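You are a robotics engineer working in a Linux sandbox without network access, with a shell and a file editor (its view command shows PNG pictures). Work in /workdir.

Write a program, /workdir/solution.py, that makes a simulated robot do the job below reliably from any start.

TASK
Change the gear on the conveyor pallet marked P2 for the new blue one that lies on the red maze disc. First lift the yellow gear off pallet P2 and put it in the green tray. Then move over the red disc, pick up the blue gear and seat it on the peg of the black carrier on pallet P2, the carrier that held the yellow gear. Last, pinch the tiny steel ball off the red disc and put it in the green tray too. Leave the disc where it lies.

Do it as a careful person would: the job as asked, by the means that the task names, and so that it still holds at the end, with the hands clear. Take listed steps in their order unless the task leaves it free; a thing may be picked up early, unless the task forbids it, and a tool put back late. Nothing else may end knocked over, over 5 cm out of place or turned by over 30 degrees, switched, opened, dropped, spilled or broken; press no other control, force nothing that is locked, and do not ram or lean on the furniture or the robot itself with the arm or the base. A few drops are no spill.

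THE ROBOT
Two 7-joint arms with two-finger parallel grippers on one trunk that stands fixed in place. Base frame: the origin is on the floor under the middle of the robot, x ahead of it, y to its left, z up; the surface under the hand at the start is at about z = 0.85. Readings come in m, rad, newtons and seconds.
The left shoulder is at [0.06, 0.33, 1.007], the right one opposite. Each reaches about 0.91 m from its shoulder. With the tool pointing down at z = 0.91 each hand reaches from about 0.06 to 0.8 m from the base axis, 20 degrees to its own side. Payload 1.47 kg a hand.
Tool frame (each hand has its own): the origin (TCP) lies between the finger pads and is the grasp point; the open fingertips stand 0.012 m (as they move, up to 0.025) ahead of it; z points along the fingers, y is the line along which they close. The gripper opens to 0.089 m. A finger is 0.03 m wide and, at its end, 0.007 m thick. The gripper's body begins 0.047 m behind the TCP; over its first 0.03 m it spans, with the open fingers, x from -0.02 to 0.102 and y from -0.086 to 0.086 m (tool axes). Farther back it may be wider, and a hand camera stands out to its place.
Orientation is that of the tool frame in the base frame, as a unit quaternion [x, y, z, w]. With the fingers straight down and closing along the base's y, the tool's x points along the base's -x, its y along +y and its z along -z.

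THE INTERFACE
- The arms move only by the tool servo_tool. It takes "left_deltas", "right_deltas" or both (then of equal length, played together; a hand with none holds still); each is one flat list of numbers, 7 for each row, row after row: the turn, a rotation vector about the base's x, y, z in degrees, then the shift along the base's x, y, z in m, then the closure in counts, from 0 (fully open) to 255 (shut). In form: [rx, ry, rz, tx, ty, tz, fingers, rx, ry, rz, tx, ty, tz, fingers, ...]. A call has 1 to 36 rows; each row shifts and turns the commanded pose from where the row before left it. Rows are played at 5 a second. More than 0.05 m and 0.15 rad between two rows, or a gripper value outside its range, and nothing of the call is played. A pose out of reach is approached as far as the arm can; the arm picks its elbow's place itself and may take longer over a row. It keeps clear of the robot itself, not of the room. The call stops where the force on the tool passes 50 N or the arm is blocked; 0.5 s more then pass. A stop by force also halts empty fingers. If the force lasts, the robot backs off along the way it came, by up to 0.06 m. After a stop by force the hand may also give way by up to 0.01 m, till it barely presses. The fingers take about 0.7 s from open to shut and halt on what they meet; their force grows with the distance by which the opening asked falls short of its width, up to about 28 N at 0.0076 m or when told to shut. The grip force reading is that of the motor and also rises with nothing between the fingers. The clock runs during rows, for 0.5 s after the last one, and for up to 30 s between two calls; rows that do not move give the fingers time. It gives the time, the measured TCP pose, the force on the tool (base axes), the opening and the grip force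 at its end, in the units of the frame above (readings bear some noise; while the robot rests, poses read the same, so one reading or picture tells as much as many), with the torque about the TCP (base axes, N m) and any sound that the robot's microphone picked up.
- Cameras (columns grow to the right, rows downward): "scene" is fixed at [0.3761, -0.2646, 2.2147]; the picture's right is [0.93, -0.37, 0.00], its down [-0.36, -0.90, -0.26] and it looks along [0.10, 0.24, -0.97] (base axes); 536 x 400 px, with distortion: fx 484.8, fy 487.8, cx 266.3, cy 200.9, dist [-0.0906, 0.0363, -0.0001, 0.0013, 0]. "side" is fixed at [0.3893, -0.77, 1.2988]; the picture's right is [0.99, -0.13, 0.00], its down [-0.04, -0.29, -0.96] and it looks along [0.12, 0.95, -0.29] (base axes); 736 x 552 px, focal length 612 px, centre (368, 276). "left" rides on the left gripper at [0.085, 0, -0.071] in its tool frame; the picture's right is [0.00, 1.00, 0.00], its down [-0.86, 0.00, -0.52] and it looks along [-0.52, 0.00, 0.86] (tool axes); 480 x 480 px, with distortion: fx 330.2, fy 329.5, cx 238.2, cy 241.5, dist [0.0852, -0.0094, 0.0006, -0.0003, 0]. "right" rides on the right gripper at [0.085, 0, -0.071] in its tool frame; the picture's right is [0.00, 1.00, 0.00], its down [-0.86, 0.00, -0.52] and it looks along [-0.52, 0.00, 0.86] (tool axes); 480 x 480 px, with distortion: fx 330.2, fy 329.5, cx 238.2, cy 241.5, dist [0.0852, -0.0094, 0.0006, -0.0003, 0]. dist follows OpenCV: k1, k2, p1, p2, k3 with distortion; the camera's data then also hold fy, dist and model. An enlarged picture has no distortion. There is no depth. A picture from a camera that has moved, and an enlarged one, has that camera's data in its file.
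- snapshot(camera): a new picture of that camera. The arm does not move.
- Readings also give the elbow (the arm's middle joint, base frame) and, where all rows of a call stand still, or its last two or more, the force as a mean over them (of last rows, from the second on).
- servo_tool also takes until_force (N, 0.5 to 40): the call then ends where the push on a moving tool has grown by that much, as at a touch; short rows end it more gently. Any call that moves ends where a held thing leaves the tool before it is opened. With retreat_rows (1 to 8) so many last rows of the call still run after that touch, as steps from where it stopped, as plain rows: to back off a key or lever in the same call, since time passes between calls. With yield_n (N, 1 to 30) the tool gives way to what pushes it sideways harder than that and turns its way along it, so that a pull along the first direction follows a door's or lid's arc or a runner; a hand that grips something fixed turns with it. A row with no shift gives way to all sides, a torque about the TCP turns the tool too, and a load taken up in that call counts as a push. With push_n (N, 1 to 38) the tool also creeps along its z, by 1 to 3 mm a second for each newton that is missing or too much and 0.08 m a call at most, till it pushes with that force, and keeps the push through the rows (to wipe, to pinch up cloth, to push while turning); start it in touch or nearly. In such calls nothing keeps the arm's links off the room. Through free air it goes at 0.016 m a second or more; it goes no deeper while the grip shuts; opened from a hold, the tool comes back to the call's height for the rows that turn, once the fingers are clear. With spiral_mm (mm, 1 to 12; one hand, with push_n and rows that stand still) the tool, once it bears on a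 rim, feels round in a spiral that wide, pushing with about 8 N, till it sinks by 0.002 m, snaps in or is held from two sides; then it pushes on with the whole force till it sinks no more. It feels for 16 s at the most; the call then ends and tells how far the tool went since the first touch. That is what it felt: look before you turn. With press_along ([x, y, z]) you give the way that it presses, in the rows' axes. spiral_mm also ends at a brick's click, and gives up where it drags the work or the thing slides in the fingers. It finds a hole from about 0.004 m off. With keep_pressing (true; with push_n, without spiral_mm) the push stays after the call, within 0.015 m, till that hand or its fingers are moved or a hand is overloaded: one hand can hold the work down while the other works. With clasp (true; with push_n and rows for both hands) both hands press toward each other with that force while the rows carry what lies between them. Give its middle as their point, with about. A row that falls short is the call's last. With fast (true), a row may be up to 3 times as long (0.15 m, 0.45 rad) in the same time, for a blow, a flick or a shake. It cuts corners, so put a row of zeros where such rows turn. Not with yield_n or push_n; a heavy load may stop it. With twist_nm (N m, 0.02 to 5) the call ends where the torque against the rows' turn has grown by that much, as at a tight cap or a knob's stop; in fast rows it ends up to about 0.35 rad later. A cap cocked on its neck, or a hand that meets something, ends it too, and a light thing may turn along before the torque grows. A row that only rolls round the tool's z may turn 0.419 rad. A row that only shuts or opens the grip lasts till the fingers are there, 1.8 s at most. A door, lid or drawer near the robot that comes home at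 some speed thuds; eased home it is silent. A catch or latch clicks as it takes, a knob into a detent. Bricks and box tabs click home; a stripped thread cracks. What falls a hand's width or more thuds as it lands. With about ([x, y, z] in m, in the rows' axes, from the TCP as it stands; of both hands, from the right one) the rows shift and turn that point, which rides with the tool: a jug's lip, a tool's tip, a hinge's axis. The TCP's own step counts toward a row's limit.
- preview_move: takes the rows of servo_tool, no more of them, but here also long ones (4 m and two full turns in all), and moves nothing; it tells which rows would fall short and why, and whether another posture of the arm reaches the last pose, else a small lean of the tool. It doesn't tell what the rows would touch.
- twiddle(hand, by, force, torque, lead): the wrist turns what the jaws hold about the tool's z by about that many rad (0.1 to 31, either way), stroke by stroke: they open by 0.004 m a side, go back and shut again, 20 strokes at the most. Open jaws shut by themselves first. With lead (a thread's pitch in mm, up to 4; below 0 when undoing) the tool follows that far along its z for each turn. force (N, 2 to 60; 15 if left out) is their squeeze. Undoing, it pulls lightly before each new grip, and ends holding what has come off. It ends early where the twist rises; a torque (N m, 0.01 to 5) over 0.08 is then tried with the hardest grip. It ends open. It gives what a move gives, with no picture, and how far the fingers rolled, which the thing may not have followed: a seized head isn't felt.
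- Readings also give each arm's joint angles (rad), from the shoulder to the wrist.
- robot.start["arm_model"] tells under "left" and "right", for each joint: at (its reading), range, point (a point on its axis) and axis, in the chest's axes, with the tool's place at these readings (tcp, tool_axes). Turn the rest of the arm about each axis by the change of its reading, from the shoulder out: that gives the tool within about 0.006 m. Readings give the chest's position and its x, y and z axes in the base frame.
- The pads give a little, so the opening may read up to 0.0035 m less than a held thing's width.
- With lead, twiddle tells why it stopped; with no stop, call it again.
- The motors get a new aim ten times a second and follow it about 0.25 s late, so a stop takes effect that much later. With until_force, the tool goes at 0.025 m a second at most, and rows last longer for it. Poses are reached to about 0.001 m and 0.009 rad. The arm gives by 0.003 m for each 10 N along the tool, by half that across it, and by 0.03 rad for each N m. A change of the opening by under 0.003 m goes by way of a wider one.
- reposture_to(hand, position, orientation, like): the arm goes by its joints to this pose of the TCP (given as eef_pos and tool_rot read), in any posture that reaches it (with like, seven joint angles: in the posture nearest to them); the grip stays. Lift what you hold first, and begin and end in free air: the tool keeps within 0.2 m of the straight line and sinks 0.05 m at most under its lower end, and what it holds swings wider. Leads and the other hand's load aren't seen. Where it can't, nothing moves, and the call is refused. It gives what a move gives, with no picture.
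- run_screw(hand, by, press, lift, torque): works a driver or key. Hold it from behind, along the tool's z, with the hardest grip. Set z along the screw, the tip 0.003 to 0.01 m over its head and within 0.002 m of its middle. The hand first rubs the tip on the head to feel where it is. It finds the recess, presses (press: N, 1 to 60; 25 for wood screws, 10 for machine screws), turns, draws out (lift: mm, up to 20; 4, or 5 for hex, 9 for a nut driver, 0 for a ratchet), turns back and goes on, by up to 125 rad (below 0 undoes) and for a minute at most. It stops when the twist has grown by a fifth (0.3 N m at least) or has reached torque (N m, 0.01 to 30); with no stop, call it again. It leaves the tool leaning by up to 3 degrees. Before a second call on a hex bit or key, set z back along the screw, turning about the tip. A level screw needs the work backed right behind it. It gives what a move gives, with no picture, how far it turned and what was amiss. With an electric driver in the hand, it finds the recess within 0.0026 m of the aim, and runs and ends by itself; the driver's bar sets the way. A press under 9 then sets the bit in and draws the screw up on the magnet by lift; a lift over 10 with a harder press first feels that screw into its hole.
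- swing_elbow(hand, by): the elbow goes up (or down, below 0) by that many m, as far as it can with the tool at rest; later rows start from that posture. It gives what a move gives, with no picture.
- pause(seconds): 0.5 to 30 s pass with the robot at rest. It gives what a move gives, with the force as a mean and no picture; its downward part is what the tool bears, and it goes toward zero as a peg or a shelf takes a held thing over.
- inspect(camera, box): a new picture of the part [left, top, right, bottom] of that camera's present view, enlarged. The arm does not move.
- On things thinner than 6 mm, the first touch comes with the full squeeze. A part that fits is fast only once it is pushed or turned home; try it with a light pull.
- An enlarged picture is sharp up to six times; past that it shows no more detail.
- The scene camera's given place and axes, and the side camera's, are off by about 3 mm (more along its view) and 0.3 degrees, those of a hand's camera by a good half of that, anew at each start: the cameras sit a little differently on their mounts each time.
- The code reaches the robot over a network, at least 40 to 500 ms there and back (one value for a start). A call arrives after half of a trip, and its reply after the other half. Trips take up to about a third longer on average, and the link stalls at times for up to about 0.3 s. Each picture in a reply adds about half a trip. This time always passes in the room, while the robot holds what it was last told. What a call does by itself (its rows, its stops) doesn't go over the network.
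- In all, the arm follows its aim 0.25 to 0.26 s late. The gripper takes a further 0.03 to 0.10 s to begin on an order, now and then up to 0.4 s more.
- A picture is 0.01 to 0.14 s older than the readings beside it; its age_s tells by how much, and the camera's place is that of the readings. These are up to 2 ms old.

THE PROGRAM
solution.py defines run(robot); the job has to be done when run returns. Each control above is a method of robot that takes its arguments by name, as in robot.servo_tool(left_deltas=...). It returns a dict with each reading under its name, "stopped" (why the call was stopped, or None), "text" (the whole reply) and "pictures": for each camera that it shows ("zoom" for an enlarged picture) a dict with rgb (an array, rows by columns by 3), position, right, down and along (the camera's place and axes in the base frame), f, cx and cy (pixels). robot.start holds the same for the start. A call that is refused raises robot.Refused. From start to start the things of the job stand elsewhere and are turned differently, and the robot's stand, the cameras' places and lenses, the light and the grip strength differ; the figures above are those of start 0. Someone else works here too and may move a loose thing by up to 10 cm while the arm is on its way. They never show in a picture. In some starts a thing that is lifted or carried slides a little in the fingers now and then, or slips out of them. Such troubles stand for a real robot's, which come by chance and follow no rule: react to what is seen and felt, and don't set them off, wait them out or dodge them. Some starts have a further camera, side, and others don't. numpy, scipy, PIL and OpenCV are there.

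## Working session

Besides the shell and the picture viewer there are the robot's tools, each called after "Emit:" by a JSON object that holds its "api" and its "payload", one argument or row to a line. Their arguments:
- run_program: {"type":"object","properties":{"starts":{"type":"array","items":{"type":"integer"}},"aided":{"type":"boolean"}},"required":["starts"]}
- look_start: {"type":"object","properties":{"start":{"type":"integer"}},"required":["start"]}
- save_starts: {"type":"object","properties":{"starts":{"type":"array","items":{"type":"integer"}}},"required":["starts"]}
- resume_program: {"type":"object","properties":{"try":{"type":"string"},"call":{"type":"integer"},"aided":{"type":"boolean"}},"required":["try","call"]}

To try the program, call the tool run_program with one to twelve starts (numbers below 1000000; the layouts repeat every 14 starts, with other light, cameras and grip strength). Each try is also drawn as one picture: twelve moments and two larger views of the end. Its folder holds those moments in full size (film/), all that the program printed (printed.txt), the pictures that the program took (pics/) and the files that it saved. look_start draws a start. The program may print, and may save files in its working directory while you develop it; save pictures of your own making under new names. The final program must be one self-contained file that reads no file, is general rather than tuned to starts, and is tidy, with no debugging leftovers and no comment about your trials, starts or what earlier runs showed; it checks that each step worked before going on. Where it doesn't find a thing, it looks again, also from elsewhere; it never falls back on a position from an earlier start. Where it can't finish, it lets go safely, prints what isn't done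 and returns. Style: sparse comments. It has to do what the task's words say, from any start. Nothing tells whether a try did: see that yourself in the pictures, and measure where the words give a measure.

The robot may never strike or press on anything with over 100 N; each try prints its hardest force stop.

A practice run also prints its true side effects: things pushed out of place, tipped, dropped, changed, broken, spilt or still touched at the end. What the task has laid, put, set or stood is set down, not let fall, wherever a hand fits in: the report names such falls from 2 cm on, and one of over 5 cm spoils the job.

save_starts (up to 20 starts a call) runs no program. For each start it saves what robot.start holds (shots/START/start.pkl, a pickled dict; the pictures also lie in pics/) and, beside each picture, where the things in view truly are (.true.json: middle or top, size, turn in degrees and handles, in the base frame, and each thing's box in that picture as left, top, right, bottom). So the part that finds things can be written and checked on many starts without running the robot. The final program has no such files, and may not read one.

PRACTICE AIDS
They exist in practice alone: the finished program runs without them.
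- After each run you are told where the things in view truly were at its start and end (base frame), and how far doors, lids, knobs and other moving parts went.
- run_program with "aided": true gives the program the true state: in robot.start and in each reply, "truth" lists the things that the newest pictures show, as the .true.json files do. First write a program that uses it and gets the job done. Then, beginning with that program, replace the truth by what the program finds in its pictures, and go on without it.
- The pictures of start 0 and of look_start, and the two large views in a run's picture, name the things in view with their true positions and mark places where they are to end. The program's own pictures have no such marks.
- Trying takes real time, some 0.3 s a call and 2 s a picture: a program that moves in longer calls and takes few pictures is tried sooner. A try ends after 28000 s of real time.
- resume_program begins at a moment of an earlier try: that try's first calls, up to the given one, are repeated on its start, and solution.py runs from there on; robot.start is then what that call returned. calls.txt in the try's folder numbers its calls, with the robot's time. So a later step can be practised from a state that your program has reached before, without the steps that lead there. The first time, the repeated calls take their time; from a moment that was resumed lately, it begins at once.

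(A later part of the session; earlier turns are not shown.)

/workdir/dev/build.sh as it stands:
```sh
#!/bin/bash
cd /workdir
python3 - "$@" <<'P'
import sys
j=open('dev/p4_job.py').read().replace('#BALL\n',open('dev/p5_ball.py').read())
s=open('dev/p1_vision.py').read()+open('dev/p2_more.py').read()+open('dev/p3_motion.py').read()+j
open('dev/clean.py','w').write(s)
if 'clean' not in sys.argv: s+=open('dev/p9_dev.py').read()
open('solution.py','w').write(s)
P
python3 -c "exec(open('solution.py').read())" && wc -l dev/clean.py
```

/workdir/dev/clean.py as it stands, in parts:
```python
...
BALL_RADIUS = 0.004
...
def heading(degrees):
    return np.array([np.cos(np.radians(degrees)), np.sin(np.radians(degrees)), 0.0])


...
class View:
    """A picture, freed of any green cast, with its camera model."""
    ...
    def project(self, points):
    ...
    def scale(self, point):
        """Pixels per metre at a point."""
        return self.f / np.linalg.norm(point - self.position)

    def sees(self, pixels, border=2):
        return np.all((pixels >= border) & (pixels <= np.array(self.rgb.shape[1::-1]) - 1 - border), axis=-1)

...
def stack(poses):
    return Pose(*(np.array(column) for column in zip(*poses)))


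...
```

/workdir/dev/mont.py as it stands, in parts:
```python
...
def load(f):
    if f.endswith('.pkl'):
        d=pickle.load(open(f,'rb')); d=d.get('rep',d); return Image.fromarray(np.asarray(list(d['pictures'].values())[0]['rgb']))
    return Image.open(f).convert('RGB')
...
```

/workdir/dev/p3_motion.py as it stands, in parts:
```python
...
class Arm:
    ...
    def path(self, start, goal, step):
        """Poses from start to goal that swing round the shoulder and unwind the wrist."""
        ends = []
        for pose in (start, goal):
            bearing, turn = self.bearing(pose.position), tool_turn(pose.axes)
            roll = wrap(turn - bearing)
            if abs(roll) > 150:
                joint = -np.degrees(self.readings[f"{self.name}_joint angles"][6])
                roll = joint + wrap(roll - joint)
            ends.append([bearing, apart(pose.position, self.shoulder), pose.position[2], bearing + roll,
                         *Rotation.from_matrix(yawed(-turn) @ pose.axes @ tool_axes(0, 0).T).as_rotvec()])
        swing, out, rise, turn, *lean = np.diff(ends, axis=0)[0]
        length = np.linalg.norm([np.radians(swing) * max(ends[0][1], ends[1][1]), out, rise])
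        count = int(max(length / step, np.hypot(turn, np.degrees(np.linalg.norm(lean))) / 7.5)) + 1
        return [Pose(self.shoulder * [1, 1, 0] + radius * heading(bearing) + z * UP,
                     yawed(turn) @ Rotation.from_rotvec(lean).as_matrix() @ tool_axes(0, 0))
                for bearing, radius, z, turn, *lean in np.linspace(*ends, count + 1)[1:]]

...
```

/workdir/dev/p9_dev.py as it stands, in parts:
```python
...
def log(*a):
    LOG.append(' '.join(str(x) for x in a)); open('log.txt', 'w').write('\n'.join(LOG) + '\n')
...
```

Emit:
{"api": "run_program", "payload": {
  "starts": [1,2,3,4,5,6],
  "aided": true
}}

```text
start 1: the program ran to its end; ended at 142 s after 82 calls; force stops 0; side effects: none; picture: runs/009_start1/film.png
truly, at the start (base frame, m): 9-tooth gear middle [0.733, -0.194, 1.026], turned -73.0 degrees; good tray top [0.536, 0.146, 0.854], turned 18.0 degrees; 12-tooth gear middle [0.46, -0.11, 0.892], turned -90.0 degrees; carrier top [0.732, -0.193, 1.008], turned -90.0 degrees; steel ball middle [0.38, -0.087, 0.878], turned 42.0 degrees; maze disc middle [0.44, -0.11, 0.862], turned -90.0 degrees; passed-parts tray middle [0.536, 0.146, 0.885], turned 18.0 degrees; loading stop finger middle [0.707, 0.08, 0.983], slid to -0.0 (shut 0.0, open 0.042); conveyor pallet middle [0.733, 0.167, 0.995], turned -90.0 degrees; inspection stop finger middle [0.707, -0.28, 0.983], slid to -0.0 (shut 0.0, open 0.042); gear carrier middle [0.732, -0.193, 1.015], turned -90.0 degrees; conveyor pallet middle [0.732, -0.193, 0.995], turned -90.0 degrees
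truly, at the end (base frame, m): 9-tooth gear middle [0.55, 0.16, 0.872], turned -30.0 degrees; good tray top [0.536, 0.146, 0.854], turned 18.0 degrees; 12-tooth gear middle [0.731, -0.191, 1.026], turned -70.0 degrees; carrier top [0.732, -0.192, 1.008], turned -90.0 degrees; steel ball middle [0.468, 0.124, 0.858], turned 22.0 degrees; 10-tooth gear middle [0.36, 0.75, 0.868], turned 90.0 degrees
truly, parts that move: loading stop finger slides from 0 (shut) to 42 (open) mm: -0 at the start, -0 to -0 on the way, -0 at the end; inspection stop finger slides from 0 (shut) to 42 (open) mm: -0 at the start, -0 to -0 on the way, -0 at the end; right bend wheel turns from 0 (shut) to 360 (open) degrees: 0 at the start, 0 to 0 on the way, 0 at the end; front bend wheel turns from 0 (shut) to 360 (open) degrees: 0 at the start, 0 to 0 on the way, 0 at the end
PLAN yellow gear right 22 None
PLAN blue gear right 30 None
end 142.0 pictures 27

start 2: the program ran to its end; ended at 8 s after 6 calls; force stops 0; side effects: none; picture: runs/009_start2/film.png
truly, at the start (base frame, m): 9-tooth gear middle [0.733, -0.144, 1.026], turned -73.0 degrees; good tray top [0.486, 0.235, 0.854], turned -30.0 degrees; 12-tooth gear middle [0.46, -0.06, 0.892], turned -90.0 degrees; carrier top [0.732, -0.143, 1.008], turned -90.0 degrees; steel ball middle [0.447, -0.115, 0.878], turned -112.0 degrees; maze disc middle [0.44, -0.06, 0.862], turned -90.0 degrees; passed-parts tray middle [0.486, 0.235, 0.885], turned -30.0 degrees; gear carrier middle [0.732, -0.143, 1.015], turned -90.0 degrees; conveyor pallet middle [0.732, -0.143, 0.995], turned -90.0 degrees
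truly, at the end (base frame, m): 9-tooth gear middle [0.733, -0.144, 1.026], turned -73.0 degrees; good tray top [0.486, 0.235, 0.854], turned -30.0 degrees; 12-tooth gear middle [0.46, -0.06, 0.892], turned -90.0 degrees; carrier top [0.732, -0.143, 1.008], turned -90.0 degrees; steel ball middle [0.447, -0.115, 0.878], turned -112.0 degrees; maze disc middle [0.44, -0.06, 0.862], turned -90.0 degrees; gear carrier middle [0.732, -0.143, 1.015], turned -90.0 degrees; passed-parts tray middle [0.486, 0.235, 0.885], turned -30.0 degrees; conveyor pallet middle [0.732, -0.143, 0.995], turned -90.0 degrees
Setback: the left hand fell short
Setback: the left hand fell short
Setback: the left hand fell short
Not done: find the gears, the tray and the disc; put the yellow gear in the tray; seat the blue gear on the peg; put the steel ball in the tray
Setback: the left hand fell short
Setback: the left hand fell short
Setback: the left hand fell short
end 8.1 pictures 0

start 3: the program ran to its end; ended at 217 s after 102 calls; force stops 0; side effects: none; picture: runs/009_start3/film.png
truly, at the start (base frame, m): 9-tooth gear middle [0.783, -0.094, 1.026], turned -73.0 degrees; good tray top [0.471, 0.461, 0.854], turned 110.0 degrees; 12-tooth gear middle [0.51, -0.01, 0.892], turned -90.0 degrees; carrier top [0.782, -0.093, 1.008], turned -90.0 degrees; start button middle [0.402, -0.557, 0.918], slid to -0.0 (shut 0.0, open 0.004); mode switch middle [0.478, -0.562, 0.924], turned to 0.0 degrees (shut 0.0, open 90.0); stop button middle [0.402, -0.613, 0.918], slid to -0.0 (shut 0.0, open 0.004); loading stop switch middle [0.478, -0.628, 0.924], turned to 0.0 degrees (shut 0.0, open 90.0); jog button middle [0.402, -0.669, 0.918], slid to -0.0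 (shut 0.0, open 0.004); inspection stop switch middle [0.478, -0.694, 0.924], turned to 0.0 degrees (shut 0.0, open 90.0); check button middle [0.402, -0.725, 0.918], slid to -0.0 (shut 0.0, open 0.004); ring light switch middle [0.478, -0.76, 0.924], turned to 0.0 degrees (shut 0.0, open 90.0); reset button middle [0.402, -0.781, 0.918], slid to -0.0 (shut 0.0, open 0.004); speed dial middle [0.562, -0.782, 0.924], turned to 90.0 degrees (shut 0.0, open 180.0); emergency stop middle [0.425, -0.865, 0.946], slid to 0.0 (shut 0.0, open 0.009)
truly, at the end (base frame, m): 9-tooth gear middle [0.478, 0.464, 0.872], turned 10.0 degrees; good tray top [0.471, 0.461, 0.854], turned 110.0 degrees; 12-tooth gear middle [0.782, -0.092, 1.026], turned -140.0 degrees; carrier top [0.782, -0.093, 1.008], turned -90.0 degrees; steel ball middle [0.494, 0.397, 0.858], turned -94.0 degrees; start button middle [0.402, -0.557, 0.918], slid to -0.0 (shut 0.0, open 0.004); stop button middle [0.402, -0.613, 0.918], slid to -0.0 (shut 0.0, open 0.004); jog button middle [0.402, -0.669, 0.918], slid to -0.0 (shut 0.0, open 0.004); check button middle [0.402, -0.725, 0.918], slid to -0.0 (shut 0.0, open 0.004); mode switch middle [0.478, -0.562, 0.924], turned to 0.0 degrees (shut 0.0, open 90.0); loading stop switch middle [0.478, -0.628, 0.924], turned to 0.0 degrees (shut 0.0, open 90.0); reset button middle [0.402, -0.781, 0.918], slid to -0.0 (shut 0.0, open 0.004); inspection stop switch middle [0.478, -0.694, 0.924], turned to 0.0 degrees (shut 0.0, open 90.0); ring light switch middle [0.478, -0.76, 0.924], turned to 0.0 degrees (shut 0.0, open 90.0); emergency stop middle [0.425, -0.865, 0.946], slid to 0.0 (shut 0.0, open 0.009); passed-parts tray middle [0.471, 0.461, 0.885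], turned 110.0 degrees
truly, parts that move: start button slides from 0 (shut) to 4 (open) mm: -0 at the start, -0 to -0 on the way, -0 at the end; mode switch turns from 0 (shut) to 90 (open) degrees: 0 at the start, 0 to 0 on the way, 0 at the end; stop button slides from 0 (shut) to 4 (open) mm: -0 at the start, -0 to -0 on the way, -0 at the end; loading stop switch turns from 0 (shut) to 90 (open) degrees: 0 at the start, 0 to 0 on the way, 0 at the end; jog button slides from 0 (shut) to 4 (open) mm: -0 at the start, -0 to -0 on the way, -0 at the end; inspection stop switch turns from 0 (shut) to 90 (open) degrees: 0 at the start, 0 to 0 on the way, 0 at the end; check button slides from 0 (shut) to 4 (open) mm: -0 at the start, -0 to -0 on the way, -0 at the end; ring light switch turns from 0 (shut) to 90 (open) degrees: 0 at the start, 0 to 0 on the way, 0 at the end
PLAN yellow gear right 38 [0.53855676 0.28754364 0.8685    ]
PLAN yellow gear left 12 None
PLAN blue gear right 38 None
end 217.0 pictures 30

start 4: the program ran to its end; ended at 7 s after 6 calls; force stops 0; side effects: none; picture: runs/009_start4/film.png
truly, at the start (base frame, m): 9-tooth gear middle [0.733, -0.144, 1.026], turned -73.0 degrees; good tray top [0.507, 0.442, 0.854], turned 83.0 degrees; 12-tooth gear middle [0.46, -0.06, 0.892], turned -90.0 degrees; carrier top [0.732, -0.143, 1.008], turned -90.0 degrees; steel ball middle [0.382, -0.022, 0.878], turned 20.0 degrees; mode switch middle [0.428, -0.612, 0.924], turned to 0.0 degrees (shut 0.0, open 90.0); start button middle [0.352, -0.607, 0.918], slid to -0.0 (shut 0.0, open 0.004); loading stop switch middle [0.428, -0.678, 0.924], turned to 0.0 degrees (shut 0.0, open 90.0); stop button middle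 [0.352, -0.663, 0.918], slid to -0.0 (shut 0.0, open 0.004); jog button middle [0.352, -0.719, 0.918], slid to -0.0 (shut 0.0, open 0.004); inspection stop switch middle [0.428, -0.744, 0.924], turned to 0.0 degrees (shut 0.0, open 90.0); check button middle [0.352, -0.775, 0.918], slid to -0.0 (shut 0.0, open 0.004); ring light switch middle [0.428, -0.81, 0.924], turned to 0.0 degrees (shut 0.0, open 90.0); passed-parts tray middle [0.507, 0.442, 0.885], turned 83.0 degrees; reset button middle [0.352, -0.831, 0.918], slid to -0.0 (shut 0.0, open 0.004)
truly, at the end (base frame, m): 9-tooth gear middle [0.733, -0.144, 1.026], turned -73.0 degrees; good tray top [0.507, 0.442, 0.854], turned 83.0 degrees; 12-tooth gear middle [0.46, -0.06, 0.892], turned -90.0 degrees; carrier top [0.732, -0.143, 1.008], turned -90.0 degrees; steel ball middle [0.382, -0.022, 0.878], turned 20.0 degrees; mode switch middle [0.428, -0.612, 0.924], turned to 0.0 degrees (shut 0.0, open 90.0); start button middle [0.352, -0.607, 0.918], slid to -0.0 (shut 0.0, open 0.004); loading stop switch middle [0.428, -0.678, 0.924], turned to 0.0 degrees (shut 0.0, open 90.0); stop button middle [0.352, -0.663, 0.918], slid to -0.0 (shut 0.0, open 0.004); jog button middle [0.352, -0.719, 0.918], slid to -0.0 (shut 0.0, open 0.004); passed-parts tray middle [0.507, 0.442, 0.885], turned 83.0 degrees; inspection stop switch middle [0.428, -0.744, 0.924], turned to 0.0 degrees (shut 0.0, open 90.0); check button middle [0.352, -0.775, 0.918], slid to -0.0 (shut 0.0, open 0.004); ring light switch middle [0.428, -0.81, 0.924], turned to 0.0 degrees (shut 0.0, open 90.0); reset button middle [0.352, -0.831, 0.918], slid to -0.0 (shut 0.0, open 0.004)
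truly, parts that move: mode switch turns from 0 (shut) to 90 (open) degrees: 0 at the start, 0 to 0 on the way, 0 at the end; start button slides from 0 (shut) to 4 (open) mm: -0 at the start, -0 to -0 on the way, -0 at the end; loading stop switch turns from 0 (shut) to 90 (open) degrees: 0 at the start, 0 to 0 on the way, 0 at the end; stop button slides from 0 (shut) to 4 (open) mm: -0 at the start, -0 to -0 on the way, -0 at the end; jog button slides from 0 (shut) to 4 (open) mm: -0 at the start, -0 to -0 on the way, -0 at the end; inspection stop switch turns from 0 (shut) to 90 (open) degrees: 0 at the start, 0 to 0 on the way, 0 at the end; check button slides from 0 (shut) to 4 (open) mm: -0 at the start, -0 to -0 on the way, -0 at the end; ring light switch turns from 0 (shut) to 90 (open) degrees: 0 at the start, 0 to 0 on the way, 0 at the end
Setback: the left hand fell short
Setback: the left hand fell short
Setback: the left hand fell short
Not done: find the gears, the tray and the disc; put the yellow gear in the tray; seat the blue gear on the peg; put the steel ball in the tray
Setback: the left hand fell short
Setback: the left hand fell short
Setback: the left hand fell short
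end 7.3 pictures 0

start 5: the program ran to its end; ended at 151 s after 88 calls; force stops 0; side effects: none; picture: runs/009_start5/film.png
truly, at the start (base frame, m): 9-tooth gear middle [0.683, -0.194, 1.026], turned -73.0 degrees; good tray top [0.346, 0.171, 0.854], turned -84.0 degrees; 12-tooth gear middle [0.41, -0.11, 0.892], turned -90.0 degrees; carrier top [0.682, -0.193, 1.008], turned -90.0 degrees; mode switch middle [0.378, -0.662, 0.924], turned to 0.0 degrees (shut 0.0, open 90.0); start button middle [0.302, -0.657, 0.918], slid to -0.0 (shut 0.0, open 0.004); stop button middle [0.302, -0.713, 0.918], slid to -0.0 (shut 0.0, open 0.004); loading stop switch middle [0.378, -0.728, 0.924], turned to 0.0 degrees (shut 0.0, open 90.0); jog button middle [0.302, -0.769, 0.918], slid to -0.0 (shut 0.0, open 0.004); inspection stop switch middle [0.378, -0.794, 0.924], turned to 0.0 degrees (shut 0.0, open 90.0); check button middle [0.302, -0.825, 0.918], slid to -0.0 (shut 0.0, open 0.004); ring light switch middle [0.378, -0.86, 0.924], turned to 0.0 degrees (shut 0.0, open 90.0); passed-parts tray middle [0.346, 0.171, 0.885], turned -84.0 degrees; reset button middle [0.302, -0.881, 0.918], slid to -0.0 (shut 0.0, open 0.004); speed dial middle [0.462, -0.882, 0.924], turned to 90.0 degrees (shut 0.0, open 180.0); conveyor pallet middle [0.683, 0.167, 0.995], turned -90.0 degrees
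truly, at the end (base frame, m): 9-tooth gear middle [0.355, 0.191, 0.872], turned -79.0 degrees; good tray top [0.347, 0.171, 0.854], turned -84.0 degrees; 12-tooth gear middle [0.682, -0.195, 1.026], turned -100.0 degrees; carrier top [0.682, -0.193, 1.008], turned -90.0 degrees; steel ball middle [0.354, 0.107, 0.858], turned -51.0 degrees; start button middle [0.302, -0.657, 0.918], slid to -0.0 (shut 0.0, open 0.004); stop button middle [0.302, -0.713, 0.918], slid to -0.0 (shut 0.0, open 0.004); mode switch middle [0.378, -0.662, 0.924], turned to 0.0 degrees (shut 0.0, open 90.0); jog button middle [0.302, -0.769, 0.918], slid to -0.0 (shut 0.0, open 0.004); loading stop switch middle [0.378, -0.728, 0.924], turned to 0.0 degrees (shut 0.0, open 90.0); check button middle [0.302, -0.825, 0.918], slid to -0.0 (shut 0.0, open 0.004); inspection stop switch middle [0.378, -0.794, 0.924], turned to 0.0 degrees (shut 0.0, open 90.0); reset button middle [0.302, -0.881, 0.918], slid to -0.0 (shut 0.0, open 0.004); ring light switch middle [0.378, -0.86, 0.924], turned to 0.0 degrees (shut 0.0, open 90.0)
truly, parts that move: mode switch turns from 0 (shut) to 90 (open) degrees: 0 at the start, 0 to 0 on the way, 0 at the end; start button slides from 0 (shut) to 4 (open) mm: -0 at the start, -0 to -0 on the way, -0 at the end; stop button slides from 0 (shut) to 4 (open) mm: -0 at the start, -0 to -0 on the way, -0 at the end; loading stop switch turns from 0 (shut) to 90 (open) degrees: 0 at the start, 0 to 0 on the way, 0 at the end; jog button slides from 0 (shut) to 4 (open) mm: -0 at the start, -0 to -0 on the way, -0 at the end; inspection stop switch turns from 0 (shut) to 90 (open) degrees: 0 at the start, 0 to 0 on the way, 0 at the end; check button slides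 from 0 (shut) to 4 (open) mm: -0 at the start, -0 to -0 on the way, -0 at the end; ring light switch turns from 0 (shut) to 90 (open) degrees: 0 at the start, 0 to 0 on the way, 0 at the end
PLAN yellow gear right 22 None
PLAN blue gear right 22 None
Setback: the blue gear is no longer under the hand
PLAN blue gear right 22 None
end 150.9 pictures 29

start 6: the program ran to its end; ended at 7 s after 6 calls; force stops 0; side effects: none; picture: runs/009_start6/film.png
truly, at the start (base frame, m): 9-tooth gear middle [0.783, -0.144, 1.026], turned -73.0 degrees; good tray top [0.539, 0.287, 0.854], turned 86.0 degrees; 12-tooth gear middle [0.51, -0.06, 0.892], turned -90.0 degrees; carrier top [0.782, -0.143, 1.008], turned -90.0 degrees; steel ball middle [0.576, -0.074, 0.878], turned 25.0 degrees; loading stop switch middle [0.478, -0.678, 0.924], turned to 0.0 degrees (shut 0.0, open 90.0); mode switch middle [0.478, -0.612, 0.924], turned to 0.0 degrees (shut 0.0, open 90.0); stop button middle [0.402, -0.663, 0.918], slid to -0.0 (shut 0.0, open 0.004); start button middle [0.402, -0.607, 0.918], slid to -0.0 (shut 0.0, open 0.004); inspection stop switch middle [0.478, -0.744, 0.924], turned to 0.0 degrees (shut 0.0, open 90.0); jog button middle [0.402, -0.719, 0.918], slid to -0.0 (shut 0.0, open 0.004); check button middle [0.402, -0.775, 0.918], slid to -0.0 (shut 0.0, open 0.004); ring light switch middle [0.478, -0.81, 0.924], turned to 0.0 degrees (shut 0.0, open 90.0); reset button middle [0.402, -0.831, 0.918], slid to -0.0 (shut 0.0, open 0.004); speed dial middle [0.562, -0.832, 0.924], turned to 90.0 degrees (shut 0.0, open 180.0); main switch middle [0.556, -0.92, 0.922], turned to 90.0 degrees (shut 0.0, open 90.0)
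truly, at the end (base frame, m): 9-tooth gear middle [0.783, -0.144, 1.026], turned -73.0 degrees; good tray top [0.539, 0.287, 0.854], turned 86.0 degrees; 12-tooth gear middle [0.51, -0.06, 0.892], turned -90.0 degrees; carrier top [0.782, -0.143, 1.008], turned -90.0 degrees; steel ball middle [0.576, -0.074, 0.878], turned 25.0 degrees; loading stop switch middle [0.478, -0.678, 0.924], turned to 0.0 degrees (shut 0.0, open 90.0); mode switch middle [0.478, -0.612, 0.924], turned to 0.0 degrees (shut 0.0, open 90.0); stop button middle [0.402, -0.663, 0.918], slid to -0.0 (shut 0.0, open 0.004); start button middle [0.402, -0.607, 0.918], slid to -0.0 (shut 0.0, open 0.004); inspection stop switch middle [0.478, -0.744, 0.924], turned to 0.0 degrees (shut 0.0, open 90.0); jog button middle [0.402, -0.719, 0.918], slid to -0.0 (shut 0.0, open 0.004); check button middle [0.402, -0.775, 0.918], slid to -0.0 (shut 0.0, open 0.004); ring light switch middle [0.478, -0.81, 0.924], turned to 0.0 degrees (shut 0.0, open 90.0); reset button middle [0.402, -0.831, 0.918], slid to -0.0 (shut 0.0, open 0.004); speed dial middle [0.562, -0.832, 0.924], turned to 90.0 degrees (shut 0.0, open 180.0); main switch middle [0.556, -0.92, 0.922], turned to 90.0 degrees (shut 0.0, open 90.0)
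truly, parts that move: loading stop switch turns from 0 (shut) to 90 (open) degrees: 0 at the start, 0 to 0 on the way, 0 at the end; mode switch turns from 0 (shut) to 90 (open) degrees: 0 at the start, 0 to 0 on the way, 0 at the end; stop button slides from 0 (shut) to 4 (open) mm: -0 at the start, -0 to -0 on the way, -0 at the end; start button slides from 0 (shut) to 4 (open) mm: -0 at the start, -0 to -0 on the way, -0 at the end; inspection stop switch turns from 0 (shut) to 90 (open) degrees: 0 at the start, 0 to 0 on the way, 0 at the end; jog button slides from 0 (shut) to 4 (open) mm: -0 at the start, -0 to -0 on the way, -0 at the end; check button slides from 0 (shut) to 4 (open) mm: -0 at the start, -0 to -0 on the way, -0 at the end; ring light switch turns from 0 (shut) to 90 (open) degrees: 0 at the start, 0 to 0 on the way, 0 at the end
Setback: the left hand fell short
Setback: the left hand fell short
Setback: the left hand fell short
Not done: find the gears, the tray and the disc; put the yellow gear in the tray; seat the blue gear on the peg; put the steel ball in the tray
Setback: the left hand fell short
Setback: the left hand fell short
Setback: the left hand fell short
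end 6.8 pictures 0
```

```bash
cd /workdir && for s in 2 4 6; do head -3 runs/009_start$s/log.txt | cut -c1-260; done; python3 - <<'E'
import pickle
for s in (0,1,2,3,4,5,6):
    d=pickle.load(open(f'shots/{s}/start.pkl','rb')); print(s,d['left_eef_pos'],d['left_joint angles'],d['left_elbow'],d['right_eef_pos'],d['right_joint angles'])
E
head -c 700 runs/009_start2/calls.txt
```

```text
   #1 t3.2 l 18r [0.3379, 0.426, 1.2103] az118 tilt0 err [137.9, -154.0, 3.3] w 0.0887 j [2.1, -1.3, -0.3, 1.6, -0.9, 2.7, -3.1] F [-0.4, 0.1, -0.1]  left hand out of reach, approached as far as the arm can:row 9 (row 9: the arm would meet the robot's body; sh
TROUBLE the left hand fell short
   #2 t4.8 l 9r [0.339, 0.427, 1.2102] az118 tilt0 err [139.0, -153.0, 3.2] w 0.0887 j [2.1, -1.3, -0.3, 1.6, -0.9, 2.7, -3.1] F [-0.4, -0.5, -0.8]  left hand out of reach, approached as far as the arm can:row 1 (row 1: the arm would meet the robot's body; sho
   #1 t2.7 l 17r [0.3219, 0.4352, 1.2042] az117 tilt0 err [121.9, -144.8, -2.8] w 0.0887 j [2.1, -1.4, -0.3, 1.6, -0.9, 2.7, -3.1] F [-0.7, -0.4, -0.1]  left hand out of reach, approached as far as the arm can:row 9 (row 9: the arm would meet the robot's body;
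TROUBLE the left hand fell short
   #2 t3.6 l 9r [0.3214, 0.4353, 1.2046] az117 tilt0 err [121.4, -144.7, -2.4] w 0.0887 j [2.1, -1.4, -0.3, 1.6, -0.9, 2.7, -3.1] F [-0.2, 0.5, -0.1]  left hand out of reach, approached as far as the arm can:row 1 (row 1: the arm would meet the robot's body; s
   #1 t2.7 l 18r [0.3497, 0.4224, 1.2052] az118 tilt0 err [149.7, -157.6, -1.8] w 0.0886 j [2.1, -1.4, -0.3, 1.6, -0.9, 2.7, -3.1] F [0.4, 0.7, 0.2]  left hand out of reach, approached as far as the arm can:row 9 (row 9: the arm would meet the robot's body; sh
TROUBLE the left hand fell short
   #2 t3.5 l 9r [0.3493, 0.4225, 1.2054] az119 tilt0 err [149.3, -157.5, -1.6] w 0.0886 j [2.1, -1.3, -0.3, 1.6, -0.9, 2.7, -3.1] F [-0.9, -0.2, -0.6]  left hand out of reach, approached as far as the arm can:row 1 (row 1: the arm would meet the robot's body; 
0 [0.36, 0.154, 1.2528] [1.045, -0.269, -0.379, 1.445, -0.106, 1.946, -2.501] [0.064, 0.3651, 1.3014] [0.3482, -0.1793, 1.164] [1.145, -0.525, -0.435, 1.899, -0.215, 1.723, -2.412]
1 [0.3709, 0.1258, 1.2047] [1.038, -0.274, -0.353, 1.611, -0.096, 1.787, -2.464] [0.0606, 0.3684, 1.3022] [0.3338, -0.2047, 1.171] [1.175, -0.616, -0.447, 1.923, -0.258, 1.78, -2.393]
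2 [0.3379, 0.198, 1.2128] [1.197, -0.527, -0.452, 1.737, -0.232, 1.878, -2.414] [0.0447, 0.4378, 1.2867] [0.3621, -0.1491, 1.1874] [1.115, -0.384, -0.412, 1.742, -0.154, 1.752, -2.438]
3 [0.232, 0.2205, 1.2467] [0.929, -0.689, -0.148, 1.77, -0.106, 2.054, -2.377] [-0.0253, 0.4518, 1.2643] [0.4191, -0.5073, 1.2006] [-1.063, -0.194, 0.504, 1.539, 0.096, 1.772, 2.594]
4 [0.3179, 0.2287, 1.2009] [0.721, -0.572, -0.199, 1.859, -0.112, 1.845, -2.618] [-0.0192, 0.4147, 1.283] [0.4067, -0.5301, 1.2409] [-0.674, -0.093, 0.136, 1.333, 0.014, 1.901, 2.608]
5 [0.3646, 0.143, 1.2309] [0.97, -0.274, -0.314, 1.531, -0.087, 1.871, -2.501] [0.0552, 0.3631, 1.3009] [0.3276, -0.6281, 1.1886] [-0.611, -0.187, -0.192, 1.593, -0.037, 1.731, 2.335]
6 [0.3469, 0.1814, 1.2] [1.251, -0.503, -0.489, 1.756, -0.236, 1.831, -2.389] [0.0506, 0.433, 1.2871] [0.4626, -0.653, 1.1364] [-0.463, 0.18, -0.25, 1.34, 0.044, 1.628, 2.436]
1 3.2 s servo_tool
2 4.8 s servo_tool
3 5.6 s servo_tool
4 6.4 s servo_tool
5 7.2 s servo_tool
6 8.1 s servo_tool
```

```bash
cd /workdir && sed -i 's/joint = -np.degrees(self.readings/joint = self.side * np.degrees(self.readings/' dev/p3_motion.py && dev/build.sh && python3 - <<'E'
import glob,pickle,numpy as np,cv2
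exec(open('dev/clean.py').read())
rows=[]
for r in ('008_start0','008_start8','009_start1','009_start3','009_start5'):
    t=[]
    for tag in ('discz0','discz1','discz2','discz3','hover0','hoverz0','hoverz1','trayz1'):
        f=sorted(glob.glob(f'runs/{r}/p??{tag}.pkl'))
        if not f: t.append(np.zeros((200,200,3),np.uint8)); continue
        d=pickle.load(open(f[-1],'rb')); p=list(d['rep']['pictures'].values())[0]; v=View(p); c=np.array(d['T']['steel ball']['centre'])
        u=v.project(c); s=v.scale(c)*0.04/200
        M=np.array([[s,0,u[0]-100*s],[0,s,u[1]-100*s]])
        t.append(cv2.warpAffine(p['rgb'],M,(200,200),flags=cv2.WARP_INVERSE_MAP|cv2.INTER_CUBIC))
    rows.append(np.hstack(t))
cv2.imwrite('pics/a.png',np.vstack(rows)[...,::-1])
E
```

```text
1063 dev/clean.py
```

View /workdir/pics/a.png

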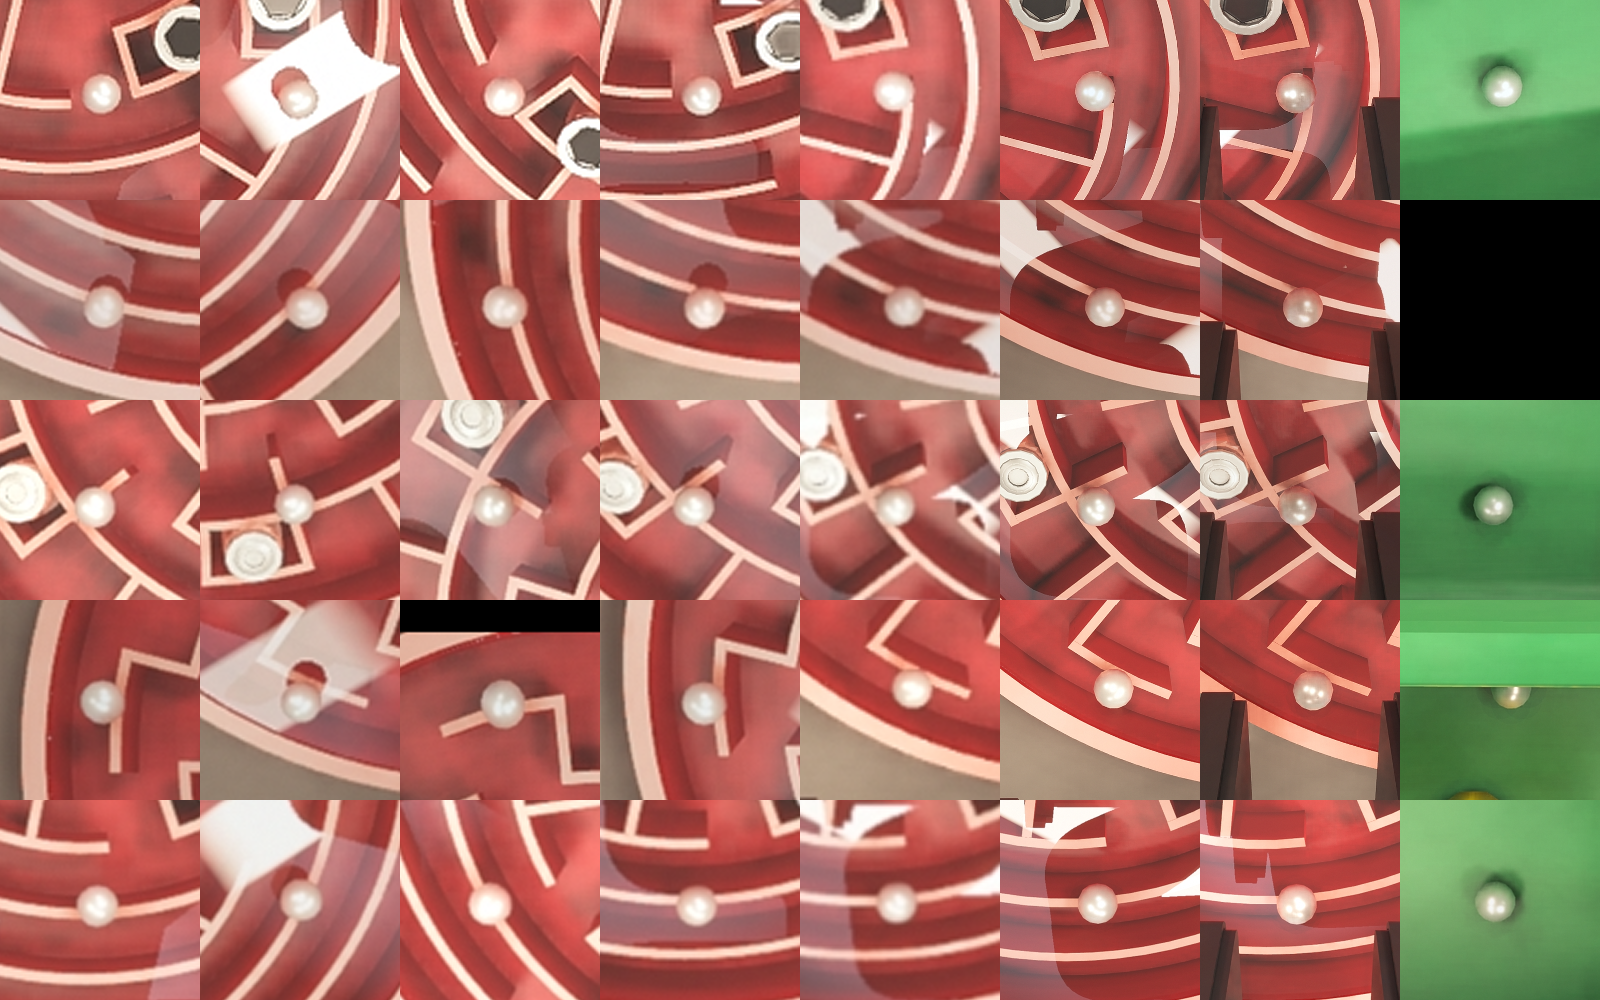

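```bash
cd /workdir && cat > dev/t_ball.py <<'E'
import glob,pickle,sys,time,numpy as np,cv2
exec(open('dev/clean.py').read())
def ball_scores(view, centres):
    pale = np.log(cv2.GaussianBlur(view.rgb.min(2), (0, 0), 0.6) + 20)
    pixels = view.project(centres)
    size = BALL_RADIUS * view.f / ((centres - view.position) @ view.axes[:, 2])
    steps = []
    for turn in range(0, 360, 15):
        inner, outer = (cv2.remap(pale, (pixels + share * size[..., None] * heading(turn)[:2]).astype(np.float32), None, cv2.INTER_LINEAR, borderMode=cv2.BORDER_REPLICATE) for share in (IN, OUT))
        steps.append(inner - outer)
    steps=np.sort(np.clip(steps,-.1,CAP),axis=0)
    return steps[A:B].mean(0)*view.sees(pixels,6)
IN,OUT,CAP,A,B=[float(a) for a in sys.argv[1:4]]+[int(a) for a in sys.argv[4:6]]
for r in sorted(glob.glob('runs/0*_start*')):
    out=r[5:]; tot=[]
    for tag in ('discz0','discz1','discz2','discz3','disc0','hoverz0','hoverz1','trayz1'):
        f=sorted(glob.glob(f'{r}/p??{tag}.pkl'))
        if not f: continue
        d=pickle.load(open(f[0],'rb')); p=list(d['rep']['pictures'].values())[0]; v=View(p); c=np.array(d['T']['steel ball']['centre'])
        m,R,st=(np.array(d['T']['maze disc']['centre']),.1,.001) if 'disc' in tag else (c,.02,.0005)
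        x,y=np.mgrid[-R:R:st,-R:R:st]; G=np.stack([m[0]+x,m[1]+y,0*x+c[2]],-1)
        S=ball_scores(v,G)*(np.hypot(x,y)<R); near=np.linalg.norm(G-c,axis=-1)<.005
        out+=f' | {S[near].max():.2f}/{S[~near].max():.2f}'
        if 'discz' in tag: tot.append(cv2.dilate(S,np.ones((3,3)))); N=near
    if tot:
        S=np.mean(tot,0); print(out,f' || {S[N].max():.2f}/{S[~N].max():.2f}')
E
python3 dev/t_ball.py .7 1.3 .5 3 14;echo; python3 dev/t_ball.py .7 1.3 .4 4 20; echo;  python3 dev/t_ball.py .6 1.25 .4 2 12
```

```text
008_start0 | 0.50/0.25 | 0.06/0.26 | 0.48/0.22 | 0.49/0.26 | 0.50/0.27 | 0.50/0.32 | 0.38/0.32 | 0.37/0.06  || 0.37/0.21
008_start8 | 0.46/0.23 | 0.50/0.21 | 0.50/0.21 | 0.50/0.24 | 0.46/0.27 | 0.50/0.27 | 0.50/0.28  || 0.49/0.21
009_start1 | 0.44/0.19 | 0.46/0.25 | 0.24/0.24 | 0.44/0.25 | 0.43/0.25 | 0.45/0.48 | 0.38/0.31 | 0.50/0.02  || 0.39/0.20
009_start3 | 0.50/0.22 | 0.23/0.21 | 0.50/0.21 | 0.50/0.23 | 0.50/0.25 | 0.50/0.48 | 0.50/0.39 | 0.08/0.05  || 0.43/0.20
009_start5 | 0.50/0.22 | 0.45/0.27 | 0.50/0.29 | 0.47/0.32 | 0.50/0.25 | 0.50/0.29 | 0.50/0.15 | 0.38/0.02  || 0.48/0.24

008_start0 | 0.40/0.30 | 0.17/0.31 | 0.40/0.29 | 0.40/0.31 | 0.40/0.33 | 0.40/0.33 | 0.38/0.35 | 0.38/0.13  || 0.34/0.28
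008_start8 | 0.40/0.30 | 0.40/0.29 | 0.40/0.28 | 0.40/0.32 | 0.40/0.32 | 0.40/0.33 | 0.40/0.31  || 0.40/0.26
009_start1 | 0.39/0.28 | 0.40/0.30 | 0.31/0.31 | 0.39/0.31 | 0.40/0.32 | 0.40/0.40 | 0.37/0.34 | 0.40/0.14  || 0.37/0.27
009_start3 | 0.40/0.30 | 0.30/0.29 | 0.40/0.28 | 0.40/0.31 | 0.40/0.32 | 0.40/0.40 | 0.40/0.37 | 0.19/0.11  || 0.38/0.27
009_start5 | 0.40/0.29 | 0.40/0.31 | 0.40/0.34 | 0.40/0.34 | 0.40/0.32 | 0.40/0.32 | 0.40/0.25 | 0.38/0.10  || 0.40/0.27

008_start0 | 0.40/0.22 | 0.01/0.22 | 0.40/0.23 | 0.40/0.23 | 0.40/0.23 | 0.40/0.19 | 0.38/0.31 | 0.40/0.04  || 0.30/0.15
008_start8 | 0.37/0.26 | 0.40/0.22 | 0.40/0.22 | 0.40/0.29 | 0.38/0.24 | 0.40/0.27 | 0.40/0.18  || 0.39/0.22
009_start1 | 0.38/0.23 | 0.38/0.23 | 0.20/0.22 | 0.36/0.24 | 0.38/0.24 | 0.39/0.37 | 0.36/0.19 | 0.40/0.01  || 0.33/0.19
009_start3 | 0.40/0.23 | 0.21/0.23 | 0.40/0.21 | 0.40/0.23 | 0.40/0.23 | 0.40/0.37 | 0.40/0.35 | 0.09/0.05  || 0.35/0.17
009_start5 | 0.40/0.24 | 0.40/0.25 | 0.40/0.27 | 0.40/0.34 | 0.40/0.23 | 0.40/0.20 | 0.40/0.14 | 0.40/0.01  || 0.40/0.22
```

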